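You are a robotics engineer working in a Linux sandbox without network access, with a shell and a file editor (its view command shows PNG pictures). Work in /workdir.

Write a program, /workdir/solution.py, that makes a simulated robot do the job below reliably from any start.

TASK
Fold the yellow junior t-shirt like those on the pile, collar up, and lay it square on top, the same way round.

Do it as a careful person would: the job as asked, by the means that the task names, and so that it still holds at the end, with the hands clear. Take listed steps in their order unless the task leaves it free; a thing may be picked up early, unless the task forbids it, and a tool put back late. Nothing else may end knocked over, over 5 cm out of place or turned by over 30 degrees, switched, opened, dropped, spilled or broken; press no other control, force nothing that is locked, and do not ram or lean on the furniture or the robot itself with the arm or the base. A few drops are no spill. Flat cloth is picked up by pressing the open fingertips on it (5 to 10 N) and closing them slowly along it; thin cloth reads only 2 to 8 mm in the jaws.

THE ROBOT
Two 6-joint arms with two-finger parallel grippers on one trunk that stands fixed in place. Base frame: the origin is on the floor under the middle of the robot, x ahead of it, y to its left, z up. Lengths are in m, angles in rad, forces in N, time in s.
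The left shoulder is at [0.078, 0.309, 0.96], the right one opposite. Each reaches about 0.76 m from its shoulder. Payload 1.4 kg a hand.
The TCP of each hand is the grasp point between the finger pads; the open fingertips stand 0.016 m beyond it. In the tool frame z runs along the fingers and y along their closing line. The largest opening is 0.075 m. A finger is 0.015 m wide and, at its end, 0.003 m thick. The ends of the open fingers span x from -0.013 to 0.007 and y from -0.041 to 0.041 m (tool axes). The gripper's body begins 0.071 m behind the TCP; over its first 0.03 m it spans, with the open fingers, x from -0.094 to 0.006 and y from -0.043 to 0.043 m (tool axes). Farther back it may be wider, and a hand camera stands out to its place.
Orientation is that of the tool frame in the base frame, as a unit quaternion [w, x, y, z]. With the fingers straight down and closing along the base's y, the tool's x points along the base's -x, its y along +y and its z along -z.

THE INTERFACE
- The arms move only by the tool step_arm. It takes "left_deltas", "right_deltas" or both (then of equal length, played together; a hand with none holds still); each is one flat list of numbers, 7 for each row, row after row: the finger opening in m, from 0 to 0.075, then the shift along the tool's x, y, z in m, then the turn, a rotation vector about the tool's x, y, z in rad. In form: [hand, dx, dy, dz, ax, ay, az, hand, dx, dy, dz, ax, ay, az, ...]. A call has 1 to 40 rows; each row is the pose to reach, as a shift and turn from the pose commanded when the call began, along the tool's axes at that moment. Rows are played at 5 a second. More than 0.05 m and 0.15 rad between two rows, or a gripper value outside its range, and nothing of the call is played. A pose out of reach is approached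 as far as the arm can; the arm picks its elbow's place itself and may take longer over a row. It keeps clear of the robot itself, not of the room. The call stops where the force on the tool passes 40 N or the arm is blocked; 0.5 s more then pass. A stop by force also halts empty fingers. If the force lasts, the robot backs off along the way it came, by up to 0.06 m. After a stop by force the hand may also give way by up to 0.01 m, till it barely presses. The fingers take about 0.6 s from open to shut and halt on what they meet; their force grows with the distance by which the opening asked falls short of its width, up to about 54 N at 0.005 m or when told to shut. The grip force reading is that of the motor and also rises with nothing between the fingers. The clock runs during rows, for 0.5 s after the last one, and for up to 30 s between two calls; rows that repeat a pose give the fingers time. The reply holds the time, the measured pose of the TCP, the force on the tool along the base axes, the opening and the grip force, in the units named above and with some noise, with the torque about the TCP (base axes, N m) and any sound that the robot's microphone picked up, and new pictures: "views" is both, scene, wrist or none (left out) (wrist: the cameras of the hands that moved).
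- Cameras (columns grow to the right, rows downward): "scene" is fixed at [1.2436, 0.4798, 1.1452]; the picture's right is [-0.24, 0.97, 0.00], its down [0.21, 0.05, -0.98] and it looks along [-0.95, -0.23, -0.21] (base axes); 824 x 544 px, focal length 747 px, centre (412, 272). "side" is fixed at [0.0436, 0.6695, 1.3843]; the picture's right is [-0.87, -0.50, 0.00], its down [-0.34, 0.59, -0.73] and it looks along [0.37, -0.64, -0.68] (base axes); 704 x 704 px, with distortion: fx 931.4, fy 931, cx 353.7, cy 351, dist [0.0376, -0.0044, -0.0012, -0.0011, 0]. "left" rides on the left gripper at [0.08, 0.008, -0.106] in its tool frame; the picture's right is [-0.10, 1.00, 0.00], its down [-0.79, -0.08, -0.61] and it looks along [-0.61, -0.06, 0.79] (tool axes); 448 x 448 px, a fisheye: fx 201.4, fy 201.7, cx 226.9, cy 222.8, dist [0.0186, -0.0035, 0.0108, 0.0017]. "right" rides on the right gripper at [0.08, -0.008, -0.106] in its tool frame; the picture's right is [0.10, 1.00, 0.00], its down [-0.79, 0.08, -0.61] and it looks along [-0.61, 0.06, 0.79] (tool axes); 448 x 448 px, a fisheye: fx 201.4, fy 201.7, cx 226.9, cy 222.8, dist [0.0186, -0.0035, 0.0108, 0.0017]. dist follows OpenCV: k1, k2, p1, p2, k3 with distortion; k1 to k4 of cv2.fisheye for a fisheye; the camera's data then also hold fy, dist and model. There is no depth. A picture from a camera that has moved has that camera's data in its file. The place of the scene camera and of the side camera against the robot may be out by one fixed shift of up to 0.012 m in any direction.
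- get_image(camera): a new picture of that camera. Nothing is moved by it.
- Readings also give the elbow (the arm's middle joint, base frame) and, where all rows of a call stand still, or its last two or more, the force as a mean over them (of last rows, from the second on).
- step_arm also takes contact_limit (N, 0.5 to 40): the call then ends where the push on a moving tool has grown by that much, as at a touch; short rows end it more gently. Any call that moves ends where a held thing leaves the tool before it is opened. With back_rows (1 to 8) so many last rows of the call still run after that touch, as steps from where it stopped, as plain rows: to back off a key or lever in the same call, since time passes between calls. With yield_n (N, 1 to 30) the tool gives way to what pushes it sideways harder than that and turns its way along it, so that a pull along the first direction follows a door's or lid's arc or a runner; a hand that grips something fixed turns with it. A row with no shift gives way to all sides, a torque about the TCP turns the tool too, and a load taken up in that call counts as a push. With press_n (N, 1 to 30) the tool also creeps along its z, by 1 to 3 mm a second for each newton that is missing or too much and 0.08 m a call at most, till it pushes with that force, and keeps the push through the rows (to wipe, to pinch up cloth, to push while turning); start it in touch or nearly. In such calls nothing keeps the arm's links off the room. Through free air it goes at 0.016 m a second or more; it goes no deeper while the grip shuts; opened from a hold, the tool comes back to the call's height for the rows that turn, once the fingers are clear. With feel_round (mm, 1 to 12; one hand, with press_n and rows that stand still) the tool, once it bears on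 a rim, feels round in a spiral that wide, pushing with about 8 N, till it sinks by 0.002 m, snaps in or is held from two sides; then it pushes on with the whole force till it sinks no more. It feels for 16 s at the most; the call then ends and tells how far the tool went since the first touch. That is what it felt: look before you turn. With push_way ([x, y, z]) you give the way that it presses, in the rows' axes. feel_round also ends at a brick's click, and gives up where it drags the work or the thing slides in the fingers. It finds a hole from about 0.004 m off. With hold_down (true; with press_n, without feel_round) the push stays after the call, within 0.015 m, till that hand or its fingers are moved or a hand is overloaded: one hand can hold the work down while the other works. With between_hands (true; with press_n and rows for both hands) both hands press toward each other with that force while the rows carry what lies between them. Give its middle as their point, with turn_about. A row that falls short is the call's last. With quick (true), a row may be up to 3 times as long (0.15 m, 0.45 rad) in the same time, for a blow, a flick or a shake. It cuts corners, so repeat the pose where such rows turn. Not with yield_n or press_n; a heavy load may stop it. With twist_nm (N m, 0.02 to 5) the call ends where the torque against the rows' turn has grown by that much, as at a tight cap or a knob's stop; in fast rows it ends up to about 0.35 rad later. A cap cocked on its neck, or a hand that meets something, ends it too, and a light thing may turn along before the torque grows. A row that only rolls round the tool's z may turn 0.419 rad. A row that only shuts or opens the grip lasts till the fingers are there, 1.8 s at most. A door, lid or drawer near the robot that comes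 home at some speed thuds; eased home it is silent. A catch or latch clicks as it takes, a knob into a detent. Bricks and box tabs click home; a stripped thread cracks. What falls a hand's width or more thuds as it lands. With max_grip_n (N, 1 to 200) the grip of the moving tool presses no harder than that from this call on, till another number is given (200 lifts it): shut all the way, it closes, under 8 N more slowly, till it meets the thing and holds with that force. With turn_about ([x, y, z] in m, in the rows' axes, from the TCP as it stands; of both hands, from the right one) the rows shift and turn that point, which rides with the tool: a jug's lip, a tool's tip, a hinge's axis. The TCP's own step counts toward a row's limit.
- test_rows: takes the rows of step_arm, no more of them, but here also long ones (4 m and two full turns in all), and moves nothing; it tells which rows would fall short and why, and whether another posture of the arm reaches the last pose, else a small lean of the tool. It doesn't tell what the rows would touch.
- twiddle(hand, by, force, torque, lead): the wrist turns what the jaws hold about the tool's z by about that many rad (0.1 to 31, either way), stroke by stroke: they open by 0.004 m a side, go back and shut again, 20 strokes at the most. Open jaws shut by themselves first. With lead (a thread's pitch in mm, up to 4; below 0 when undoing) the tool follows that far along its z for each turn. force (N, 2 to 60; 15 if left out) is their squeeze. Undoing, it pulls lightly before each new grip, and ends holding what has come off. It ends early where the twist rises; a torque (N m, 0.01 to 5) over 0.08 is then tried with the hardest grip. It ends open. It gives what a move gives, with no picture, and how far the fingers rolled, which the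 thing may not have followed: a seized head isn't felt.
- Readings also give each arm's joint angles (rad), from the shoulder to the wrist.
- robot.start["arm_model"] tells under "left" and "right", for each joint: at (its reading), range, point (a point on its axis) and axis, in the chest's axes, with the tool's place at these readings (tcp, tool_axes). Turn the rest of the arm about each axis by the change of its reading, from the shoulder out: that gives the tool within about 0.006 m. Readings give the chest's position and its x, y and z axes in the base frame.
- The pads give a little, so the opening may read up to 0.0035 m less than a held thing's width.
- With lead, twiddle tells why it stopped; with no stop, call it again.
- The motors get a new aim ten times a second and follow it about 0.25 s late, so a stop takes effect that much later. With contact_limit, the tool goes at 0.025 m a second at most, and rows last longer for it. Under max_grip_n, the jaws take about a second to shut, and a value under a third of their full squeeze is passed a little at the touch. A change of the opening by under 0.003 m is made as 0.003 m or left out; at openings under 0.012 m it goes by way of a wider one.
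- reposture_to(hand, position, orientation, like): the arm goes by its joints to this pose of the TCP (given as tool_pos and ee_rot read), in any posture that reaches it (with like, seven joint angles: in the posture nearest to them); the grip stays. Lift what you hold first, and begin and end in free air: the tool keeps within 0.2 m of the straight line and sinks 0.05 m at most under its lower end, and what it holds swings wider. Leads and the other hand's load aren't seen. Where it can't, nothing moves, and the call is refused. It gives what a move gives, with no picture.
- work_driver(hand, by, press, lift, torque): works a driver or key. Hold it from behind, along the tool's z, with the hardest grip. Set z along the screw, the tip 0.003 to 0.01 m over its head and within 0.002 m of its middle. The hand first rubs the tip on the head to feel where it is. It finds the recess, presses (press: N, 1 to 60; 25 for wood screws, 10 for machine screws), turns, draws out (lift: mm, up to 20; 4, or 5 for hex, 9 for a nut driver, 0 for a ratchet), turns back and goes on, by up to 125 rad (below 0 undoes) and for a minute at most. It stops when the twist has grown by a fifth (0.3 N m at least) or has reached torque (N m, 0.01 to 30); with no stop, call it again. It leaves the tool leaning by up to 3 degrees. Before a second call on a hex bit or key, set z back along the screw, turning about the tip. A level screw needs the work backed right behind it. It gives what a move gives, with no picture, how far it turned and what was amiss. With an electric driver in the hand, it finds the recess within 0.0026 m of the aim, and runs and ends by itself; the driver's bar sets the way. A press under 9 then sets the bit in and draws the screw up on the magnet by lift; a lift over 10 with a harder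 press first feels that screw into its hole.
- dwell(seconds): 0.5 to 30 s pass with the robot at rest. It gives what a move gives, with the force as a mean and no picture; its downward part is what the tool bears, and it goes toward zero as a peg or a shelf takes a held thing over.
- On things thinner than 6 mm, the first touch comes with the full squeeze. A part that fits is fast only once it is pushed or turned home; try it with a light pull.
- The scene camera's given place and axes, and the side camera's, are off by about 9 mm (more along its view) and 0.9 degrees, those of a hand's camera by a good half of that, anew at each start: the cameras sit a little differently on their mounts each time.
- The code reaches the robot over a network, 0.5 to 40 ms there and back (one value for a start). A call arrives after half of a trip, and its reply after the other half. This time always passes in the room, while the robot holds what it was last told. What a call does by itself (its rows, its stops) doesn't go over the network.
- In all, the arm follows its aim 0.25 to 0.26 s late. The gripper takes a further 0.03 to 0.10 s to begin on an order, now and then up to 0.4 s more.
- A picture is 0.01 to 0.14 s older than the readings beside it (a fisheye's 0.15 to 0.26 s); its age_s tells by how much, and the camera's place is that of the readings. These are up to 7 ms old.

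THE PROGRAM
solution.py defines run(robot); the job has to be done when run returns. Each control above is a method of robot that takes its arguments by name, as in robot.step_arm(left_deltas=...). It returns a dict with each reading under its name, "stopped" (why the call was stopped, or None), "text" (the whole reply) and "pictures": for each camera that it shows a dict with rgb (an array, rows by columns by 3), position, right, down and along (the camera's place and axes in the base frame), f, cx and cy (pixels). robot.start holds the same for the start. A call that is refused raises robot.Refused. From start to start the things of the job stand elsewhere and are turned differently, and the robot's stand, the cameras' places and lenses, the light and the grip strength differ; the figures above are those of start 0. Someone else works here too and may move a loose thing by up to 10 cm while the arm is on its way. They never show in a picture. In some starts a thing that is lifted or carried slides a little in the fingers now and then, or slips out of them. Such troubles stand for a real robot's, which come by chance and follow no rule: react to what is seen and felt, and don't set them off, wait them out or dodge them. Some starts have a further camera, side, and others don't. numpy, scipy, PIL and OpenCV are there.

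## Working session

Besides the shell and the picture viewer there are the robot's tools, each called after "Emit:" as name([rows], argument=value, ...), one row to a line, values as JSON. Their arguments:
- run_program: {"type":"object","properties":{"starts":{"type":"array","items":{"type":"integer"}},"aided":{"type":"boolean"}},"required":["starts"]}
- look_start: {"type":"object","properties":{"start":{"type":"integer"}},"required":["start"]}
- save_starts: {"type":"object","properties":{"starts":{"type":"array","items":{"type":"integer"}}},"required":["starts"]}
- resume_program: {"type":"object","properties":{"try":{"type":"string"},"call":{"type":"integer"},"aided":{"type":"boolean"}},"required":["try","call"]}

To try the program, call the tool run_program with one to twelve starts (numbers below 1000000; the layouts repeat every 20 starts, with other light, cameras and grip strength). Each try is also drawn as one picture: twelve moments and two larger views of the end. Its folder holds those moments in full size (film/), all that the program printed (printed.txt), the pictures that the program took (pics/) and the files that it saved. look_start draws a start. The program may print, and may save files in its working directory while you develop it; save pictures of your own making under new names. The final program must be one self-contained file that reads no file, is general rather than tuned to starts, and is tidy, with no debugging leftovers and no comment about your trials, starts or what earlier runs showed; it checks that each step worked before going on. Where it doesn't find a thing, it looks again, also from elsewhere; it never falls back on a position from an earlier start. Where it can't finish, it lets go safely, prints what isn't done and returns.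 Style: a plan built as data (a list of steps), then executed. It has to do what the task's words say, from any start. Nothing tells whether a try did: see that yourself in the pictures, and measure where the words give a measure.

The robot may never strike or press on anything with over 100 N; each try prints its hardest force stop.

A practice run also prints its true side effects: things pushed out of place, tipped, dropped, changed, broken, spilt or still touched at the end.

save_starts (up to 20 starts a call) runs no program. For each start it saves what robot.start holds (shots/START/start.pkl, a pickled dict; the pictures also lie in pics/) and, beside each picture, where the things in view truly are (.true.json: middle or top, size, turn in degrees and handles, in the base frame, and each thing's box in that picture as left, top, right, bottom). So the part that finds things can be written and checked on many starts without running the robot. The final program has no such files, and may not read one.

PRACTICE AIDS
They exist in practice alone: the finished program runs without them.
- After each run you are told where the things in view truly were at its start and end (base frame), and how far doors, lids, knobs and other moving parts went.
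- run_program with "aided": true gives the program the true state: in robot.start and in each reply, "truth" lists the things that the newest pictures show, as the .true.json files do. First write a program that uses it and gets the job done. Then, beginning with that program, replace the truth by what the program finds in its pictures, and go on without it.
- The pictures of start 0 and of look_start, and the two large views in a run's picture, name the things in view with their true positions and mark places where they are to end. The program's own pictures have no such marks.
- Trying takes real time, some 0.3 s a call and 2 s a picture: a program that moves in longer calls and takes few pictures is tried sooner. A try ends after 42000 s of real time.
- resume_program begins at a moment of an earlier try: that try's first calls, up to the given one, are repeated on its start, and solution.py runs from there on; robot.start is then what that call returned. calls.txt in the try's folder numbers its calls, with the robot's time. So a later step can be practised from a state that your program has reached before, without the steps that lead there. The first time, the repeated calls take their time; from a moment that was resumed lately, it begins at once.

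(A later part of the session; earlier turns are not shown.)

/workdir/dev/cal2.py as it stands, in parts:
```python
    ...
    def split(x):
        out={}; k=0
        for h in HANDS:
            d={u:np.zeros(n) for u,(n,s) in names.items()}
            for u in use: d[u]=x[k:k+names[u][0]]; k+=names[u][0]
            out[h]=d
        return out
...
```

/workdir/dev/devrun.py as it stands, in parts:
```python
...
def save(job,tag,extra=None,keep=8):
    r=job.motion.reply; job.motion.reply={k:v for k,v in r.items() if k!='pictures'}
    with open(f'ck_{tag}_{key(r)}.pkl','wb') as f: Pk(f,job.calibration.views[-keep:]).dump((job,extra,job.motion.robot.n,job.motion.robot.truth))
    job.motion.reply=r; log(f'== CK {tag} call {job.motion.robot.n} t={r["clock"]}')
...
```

View /workdir/v/s.png

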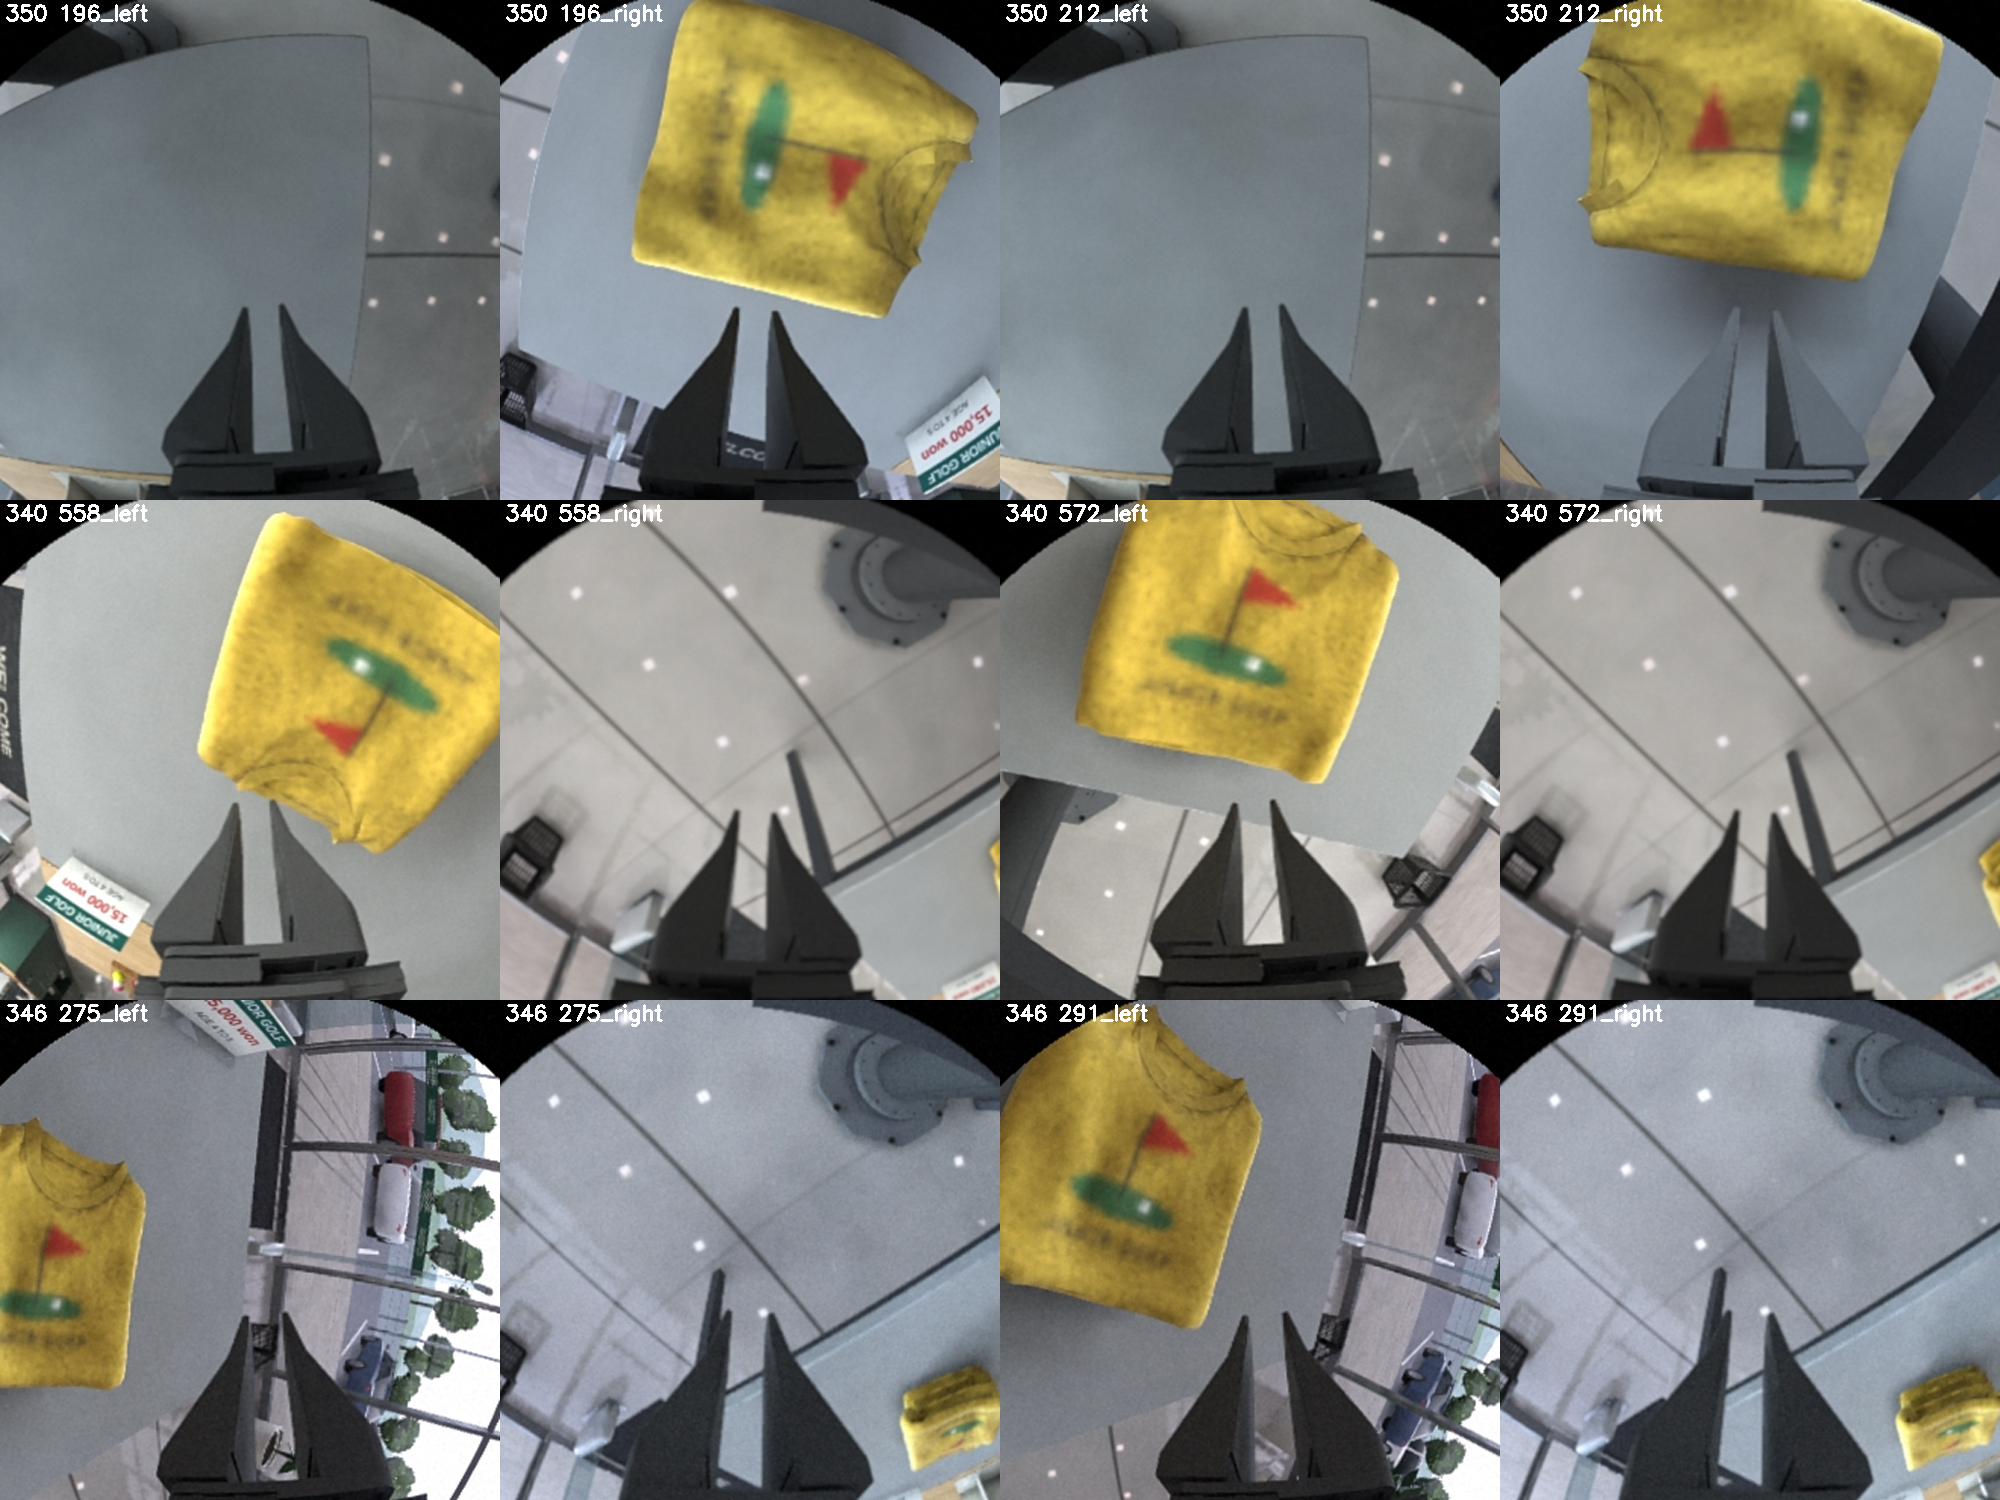

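Emit:
run_program(starts=[352,353,354,355,356,357,358,359,360,361,362,364])

```text
start 352: the program ran to its end; ended at 482 s after 211 calls; force stops 0; side effects: none; picture: runs/127_start352/film.png
truly, at the start (base frame, m): yellow junior t-shirt middle [0.428, -0.197, 0.77], its own corners (two of the hem, then the upper outer ends) [[0.393, -0.207, 0.742], [0.438, -0.22, 0.742], [0.482, -0.271, 0.741], [0.405, -0.105, 0.741]], the middle of its top edge [0.487, -0.17, 0.741], 21% lying open; folded yellow t-shirt middle [0.477, -0.478, 0.792], turned -86.0 degrees; folded yellow t-shirt middle [0.478, -0.475, 0.771], turned -85.0 degrees; folded yellow t-shirt middle [0.484, -0.482, 0.75], turned -88.0 degrees
truly, at the end (base frame, m): yellow junior t-shirt middle [0.444, -0.486, 0.813], its own corners (two of the hem, then the upper outer ends) [[0.522, -0.442, 0.806], [0.514, -0.5, 0.803], [0.455, -0.471, 0.811], [0.488, -0.515, 0.813]], the middle of its top edge [0.564, -0.475, 0.804], 31% lying open; folded yellow t-shirt middle [0.458, -0.481, 0.792], turned -88.0 degrees; folded yellow t-shirt middle [0.46, -0.48, 0.771], turned -87.0 degrees; folded yellow t-shirt middle [0.461, -0.483, 0.75], turned -88.0 degrees
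The shirt lies folded on the pile.

start 353: the program ran to its end; ended at 466 s after 191 calls; force stops 0; side effects: none; picture: runs/127_start353/film.png
truly, at the start (base frame, m): yellow junior t-shirt middle [0.534, 0.145, 0.77], its own corners (two of the hem, then the upper outer ends) [[0.498, 0.152, 0.742], [0.533, 0.12, 0.742], [0.55, 0.055, 0.741], [0.555, 0.238, 0.741]], the middle of its top edge [0.599, 0.142, 0.741], 20% lying open; folded yellow t-shirt middle [0.504, -0.154, 0.792], turned -104.0 degrees; folded yellow t-shirt middle [0.502, -0.159, 0.771], turned -103.0 degrees; folded yellow t-shirt middle [0.507, -0.164, 0.75], turned -105.0 degrees
truly, at the end (base frame, m): yellow junior t-shirt middle [0.497, -0.143, 0.813], its own corners (two of the hem, then the upper outer ends) [[0.596, -0.124, 0.804], [0.543, -0.164, 0.805], [0.502, -0.128, 0.803], [0.546, -0.18, 0.811]], the middle of its top edge [0.621, -0.16, 0.804], 32% lying open; folded yellow t-shirt middle [0.516, -0.145, 0.792], turned -98.0 degrees; folded yellow t-shirt middle [0.515, -0.15, 0.771], turned -97.0 degrees; folded yellow t-shirt middle [0.517, -0.155, 0.75], turned -98.0 degrees
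The shirt lies folded on the pile.

start 354: the program ran to its end; ended at 542 s after 252 calls; force stops 0; side effects: none; picture: runs/127_start354/film.png
truly, at the start (base frame, m): yellow junior t-shirt middle [0.286, -0.206, 0.77], its own corners (two of the hem, then the upper outer ends) [[0.251, -0.215, 0.742], [0.297, -0.229, 0.742], [0.34, -0.281, 0.741], [0.265, -0.113, 0.741]], the middle of its top edge [0.346, -0.18, 0.741], 21% lying open; folded yellow t-shirt middle [0.291, -0.421, 0.792], turned -77.0 degrees; folded yellow t-shirt middle [0.29, -0.417, 0.771], turned -76.0 degrees; folded yellow t-shirt middle [0.298, -0.42, 0.75], turned -79.0 degrees
truly, at the end (base frame, m): yellow junior t-shirt middle [0.284, -0.411, 0.813], its own corners (two of the hem, then the upper outer ends) [[0.36, -0.37, 0.804], [0.348, -0.41, 0.806], [0.308, -0.402, 0.807], [0.323, -0.447, 0.815]], the middle of its top edge [0.401, -0.378, 0.804], 30% lying open; folded yellow t-shirt middle [0.293, -0.402, 0.792], turned -78.0 degrees; folded yellow t-shirt middle [0.295, -0.397, 0.771], turned -77.0 degrees; folded yellow t-shirt middle [0.295, -0.399, 0.75], turned -77.0 degrees
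The shirt lies folded on the pile.

start 355: the program ran to its end; ended at 475 s after 181 calls; force stops 0; side effects: none; picture: runs/127_start355/film.png
truly, at the start (base frame, m): yellow junior t-shirt middle [0.314, -0.119, 0.77], its own corners (two of the hem, then the upper outer ends) [[0.279, -0.129, 0.742], [0.324, -0.14, 0.742], [0.37, -0.191, 0.741], [0.289, -0.026, 0.741]], the middle of its top edge [0.372, -0.09, 0.741], 21% lying open; folded yellow t-shirt middle [0.392, -0.386, 0.792], turned -58.0 degrees; folded yellow t-shirt middle [0.39, -0.391, 0.771], turned -57.0 degrees; folded yellow t-shirt middle [0.399, -0.392, 0.75], turned -59.0 degrees
truly, at the end (base frame, m): yellow junior t-shirt middle [0.388, -0.387, 0.813], its own corners (two of the hem, then the upper outer ends) [[0.449, -0.307, 0.804], [0.468, -0.373, 0.804], [0.393, -0.369, 0.807], [0.429, -0.405, 0.812]], the middle of its top edge [0.49, -0.324, 0.804], 31% lying open; folded yellow t-shirt middle [0.395, -0.381, 0.792], turned -62.0 degrees; folded yellow t-shirt middle [0.394, -0.386, 0.771], turned -61.0 degrees; folded yellow t-shirt middle [0.397, -0.388, 0.75], turned -61.0 degrees
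The shirt lies folded on the pile.

start 356: the program ran to its end; ended at 418 s after 158 calls; force stops 0; side effects: none; picture: runs/127_start356/film.png
truly, at the start (base frame, m): yellow junior t-shirt middle [0.409, -0.032, 0.77], its own corners (two of the hem, then the upper outer ends) [[0.375, -0.045, 0.742], [0.421, -0.053, 0.742], [0.47, -0.1, 0.741], [0.378, 0.058, 0.741]], the middle of its top edge [0.466, 0.0, 0.741], 21% lying open; folded yellow t-shirt middle [0.485, -0.338, 0.792], turned -94.0 degrees; folded yellow t-shirt middle [0.484, -0.34, 0.771], turned -92.0 degrees; folded yellow t-shirt middle [0.49, -0.347, 0.75], turned -95.0 degrees
truly, at the end (base frame, m): yellow junior t-shirt middle [0.476, -0.348, 0.814], its own corners (two of the hem, then the upper outer ends) [[0.559, -0.317, 0.805], [0.542, -0.379, 0.81], [0.485, -0.33, 0.803], [0.519, -0.378, 0.816]], the middle of its top edge [0.601, -0.352, 0.804], 31% lying open; folded yellow t-shirt middle [0.488, -0.341, 0.792], turned -92.0 degrees; folded yellow t-shirt middle [0.487, -0.342, 0.771], turned -91.0 degrees; folded yellow t-shirt middle [0.491, -0.346, 0.75], turned -92.0 degrees; junior price sign middle [0.85, -0.47, 0.805], turned -90.0 degrees
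The shirt lies folded on the pile.

start 357: the program ran to its end; ended at 452 s after 180 calls; force stops 0; side effects: none; picture: runs/127_start357/film.png
truly, at the start (base frame, m): yellow junior t-shirt middle [0.344, -0.024, 0.77], its own corners (two of the hem, then the upper outer ends) [[0.308, -0.023, 0.742], [0.348, -0.048, 0.742], [0.375, -0.11, 0.741], [0.349, 0.071, 0.741]], the middle of its top edge [0.409, -0.015, 0.741], 21% lying open; folded yellow t-shirt middle [0.467, -0.224, 0.792], turned -75.0 degrees; folded yellow t-shirt middle [0.466, -0.223, 0.771], turned -73.0 degrees; folded yellow t-shirt middle [0.474, -0.225, 0.75], turned -76.0 degrees
truly, at the end (base frame, m): yellow junior t-shirt middle [0.46, -0.223, 0.813], its own corners (two of the hem, then the upper outer ends) [[0.514, -0.162, 0.813], [0.525, -0.22, 0.805], [0.479, -0.202, 0.803], [0.501, -0.235, 0.813]], the middle of its top edge [0.58, -0.181, 0.799], 32% lying open; folded yellow t-shirt middle [0.462, -0.219, 0.792], turned -72.0 degrees; folded yellow t-shirt middle [0.462, -0.22, 0.771], turned -71.0 degrees; folded yellow t-shirt middle [0.467, -0.223, 0.75], turned -71.0 degrees
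The shirt lies folded on the pile.

start 358: the program ran to its end; ended at 421 s after 157 calls; force stops 0; side effects: none; picture: runs/127_start358/film.png
truly, at the start (base frame, m): yellow junior t-shirt middle [0.371, 0.094, 0.77], its own corners (two of the hem, then the upper outer ends) [[0.343, 0.07, 0.742], [0.39, 0.079, 0.742], [0.452, 0.052, 0.741], [0.31, 0.168, 0.741]], the middle of its top edge [0.412, 0.145, 0.741], 21% lying open; folded yellow t-shirt middle [0.639, -0.129, 0.792], turned -19.0 degrees; folded yellow t-shirt middle [0.642, -0.133, 0.771], turned -18.0 degrees; folded yellow t-shirt middle [0.649, -0.129, 0.75], turned -21.0 degrees
truly, at the end (base frame, m): yellow junior t-shirt middle [0.63, -0.125, 0.814], its own corners (two of the hem, then the upper outer ends) [[0.612, -0.043, 0.813], [0.661, -0.089, 0.814], [0.642, -0.101, 0.813], [0.58, -0.069, 0.817]], the middle of its top edge [0.666, -0.009, 0.783], 33% lying open; folded yellow t-shirt middle [0.629, -0.131, 0.792], turned -18.0 degrees; folded yellow t-shirt middle [0.632, -0.136, 0.771], turned -17.0 degrees; folded yellow t-shirt middle [0.638, -0.134, 0.75], turned -18.0 degrees
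The shirt lies folded on the pile.

start 359: the program ran to its end; ended at 527 s after 231 calls; force stops 0; side effects: none; picture: runs/127_start359/film.png
truly, at the start (base frame, m): yellow junior t-shirt middle [0.517, -0.099, 0.77], its own corners (two of the hem, then the upper outer ends) [[0.482, -0.091, 0.742], [0.516, -0.123, 0.742], [0.53, -0.19, 0.741], [0.541, -0.007, 0.741]], the middle of its top edge [0.582, -0.103, 0.741], 21% lying open; folded yellow t-shirt middle [0.451, -0.468, 0.792], turned -118.0 degrees; folded yellow t-shirt middle [0.447, -0.463, 0.771], turned -116.0 degrees; folded yellow t-shirt middle [0.45, -0.472, 0.75], turned -119.0 degrees
truly, at the end (base frame, m): yellow junior t-shirt middle [0.441, -0.452, 0.814], its own corners (two of the hem, then the upper outer ends) [[0.487, -0.443, 0.808], [0.489, -0.511, 0.804], [0.436, -0.445, 0.803], [0.477, -0.484, 0.815]], the middle of its top edge [0.546, -0.521, 0.804], 32% lying open; folded yellow t-shirt middle [0.457, -0.456, 0.792], turned -120.0 degrees; folded yellow t-shirt middle [0.454, -0.452, 0.771], turned -119.0 degrees; folded yellow t-shirt middle [0.453, -0.454, 0.75], turned -119.0 degrees
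The shirt lies folded on the pile.

start 360: the program ran to its end; ended at 832 s after 400 calls; force stops 0; side effects: none; picture: runs/127_start360/film.png
truly, at the start (base frame, m): yellow junior t-shirt middle [0.365, 0.343, 0.77], its own corners (two of the hem, then the upper outer ends) [[0.351, 0.309, 0.742], [0.388, 0.338, 0.742], [0.456, 0.342, 0.741], [0.277, 0.381, 0.741]], the middle of its top edge [0.379, 0.406, 0.741], 21% lying open; folded yellow t-shirt middle [0.538, 0.168, 0.792], turned -35.0 degrees; folded yellow t-shirt middle [0.534, 0.172, 0.771], turned -33.0 degrees; folded yellow t-shirt middle [0.542, 0.174, 0.75], turned -36.0 degrees
truly, at the end (base frame, m): yellow junior t-shirt middle [0.542, 0.173, 0.813], its own corners (two of the hem, then the upper outer ends) [[0.555, 0.267, 0.806], [0.572, 0.212, 0.813], [0.558, 0.192, 0.803], [0.531, 0.244, 0.813]], the middle of its top edge [0.624, 0.26, 0.793], 32% lying open; folded yellow t-shirt middle [0.534, 0.177, 0.792], turned -38.0 degrees; folded yellow t-shirt middle [0.532, 0.183, 0.771], turned -36.0 degrees; folded yellow t-shirt middle [0.531, 0.182, 0.75], turned -31.0 degrees
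The shirt lies folded on the pile.

start 361: the program ran to its end; ended at 449 s after 189 calls; force stops 0; side effects: none; picture: runs/127_start361/film.png
truly, at the start (base frame, m): yellow junior t-shirt middle [0.387, -0.19, 0.77], its own corners (two of the hem, then the upper outer ends) [[0.351, -0.183, 0.742], [0.386, -0.215, 0.742], [0.403, -0.28, 0.741], [0.408, -0.097, 0.741]], the middle of its top edge [0.452, -0.192, 0.741], 21% lying open; folded yellow t-shirt middle [0.47, -0.466, 0.792], turned -83.0 degrees; folded yellow t-shirt middle [0.471, -0.461, 0.771], turned -82.0 degrees; folded yellow t-shirt middle [0.478, -0.468, 0.75], turned -85.0 degrees
truly, at the end (base frame, m): yellow junior t-shirt middle [0.442, -0.466, 0.813], its own corners (two of the hem, then the upper outer ends) [[0.499, -0.404, 0.807], [0.504, -0.481, 0.804], [0.429, -0.457, 0.803], [0.5, -0.465, 0.805]], the middle of its top edge [0.565, -0.452, 0.804], 32% lying open; folded yellow t-shirt middle [0.453, -0.463, 0.792], turned -81.0 degrees; folded yellow t-shirt middle [0.454, -0.458, 0.771], turned -80.0 degrees; folded yellow t-shirt middle [0.455, -0.46, 0.75], turned -81.0 degrees; junior price sign middle [0.85, -0.62, 0.805], turned -90.0 degrees
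The shirt lies folded on the pile.

start 362: the program ran to its end; ended at 448 s after 176 calls; force stops 0; side effects: none; picture: runs/127_start362/film.png
truly, at the start (base frame, m): yellow junior t-shirt middle [0.389, 0.029, 0.77], its own corners (two of the hem, then the upper outer ends) [[0.353, 0.024, 0.742], [0.397, 0.006, 0.742], [0.436, -0.049, 0.741], [0.376, 0.124, 0.741]], the middle of its top edge [0.451, 0.051, 0.741], 20% lying open; folded yellow t-shirt middle [0.436, -0.319, 0.792], turned -114.0 degrees; folded yellow t-shirt middle [0.433, -0.317, 0.771], turned -113.0 degrees; folded yellow t-shirt middle [0.436, -0.323, 0.75], turned -115.0 degrees
truly, at the end (base frame, m): yellow junior t-shirt middle [0.424, -0.322, 0.813], its own corners (two of the hem, then the upper outer ends) [[0.522, -0.316, 0.818], [0.47, -0.371, 0.811], [0.45, -0.307, 0.803], [0.449, -0.365, 0.813]], the middle of its top edge [0.534, -0.38, 0.804], 32% lying open; folded yellow t-shirt middle [0.436, -0.326, 0.792], turned -118.0 degrees; folded yellow t-shirt middle [0.433, -0.322, 0.771], turned -117.0 degrees; folded yellow t-shirt middle [0.434, -0.325, 0.75], turned -118.0 degrees
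The shirt lies folded on the pile.

start 364: the program ran to its end; ended at 472 s after 199 calls; force stops 0; side effects: none; picture: runs/127_start364/film.png
truly, at the start (base frame, m): yellow junior t-shirt middle [0.45, 0.074, 0.77], its own corners (two of the hem, then the upper outer ends) [[0.423, 0.049, 0.742], [0.469, 0.059, 0.742], [0.532, 0.033, 0.741], [0.387, 0.146, 0.741]], the middle of its top edge [0.49, 0.125, 0.741], 20% lying open
truly, at the end (base frame, m): yellow junior t-shirt middle [0.679, -0.103, 0.812], its own corners (two of the hem, then the upper outer ends) [[0.712, -0.025, 0.805], [0.729, -0.079, 0.808], [0.682, -0.071, 0.803], [0.73, -0.101, 0.812]], the middle of its top edge [0.754, -0.004, 0.803], 32% lying open; folded yellow t-shirt middle [0.681, -0.094, 0.792], turned -42.0 degrees; folded yellow t-shirt middle [0.682, -0.091, 0.771], turned -41.0 degrees; folded yellow t-shirt middle [0.689, -0.092, 0.75], turned -42.0 degrees
The shirt lies folded on the pile.
```

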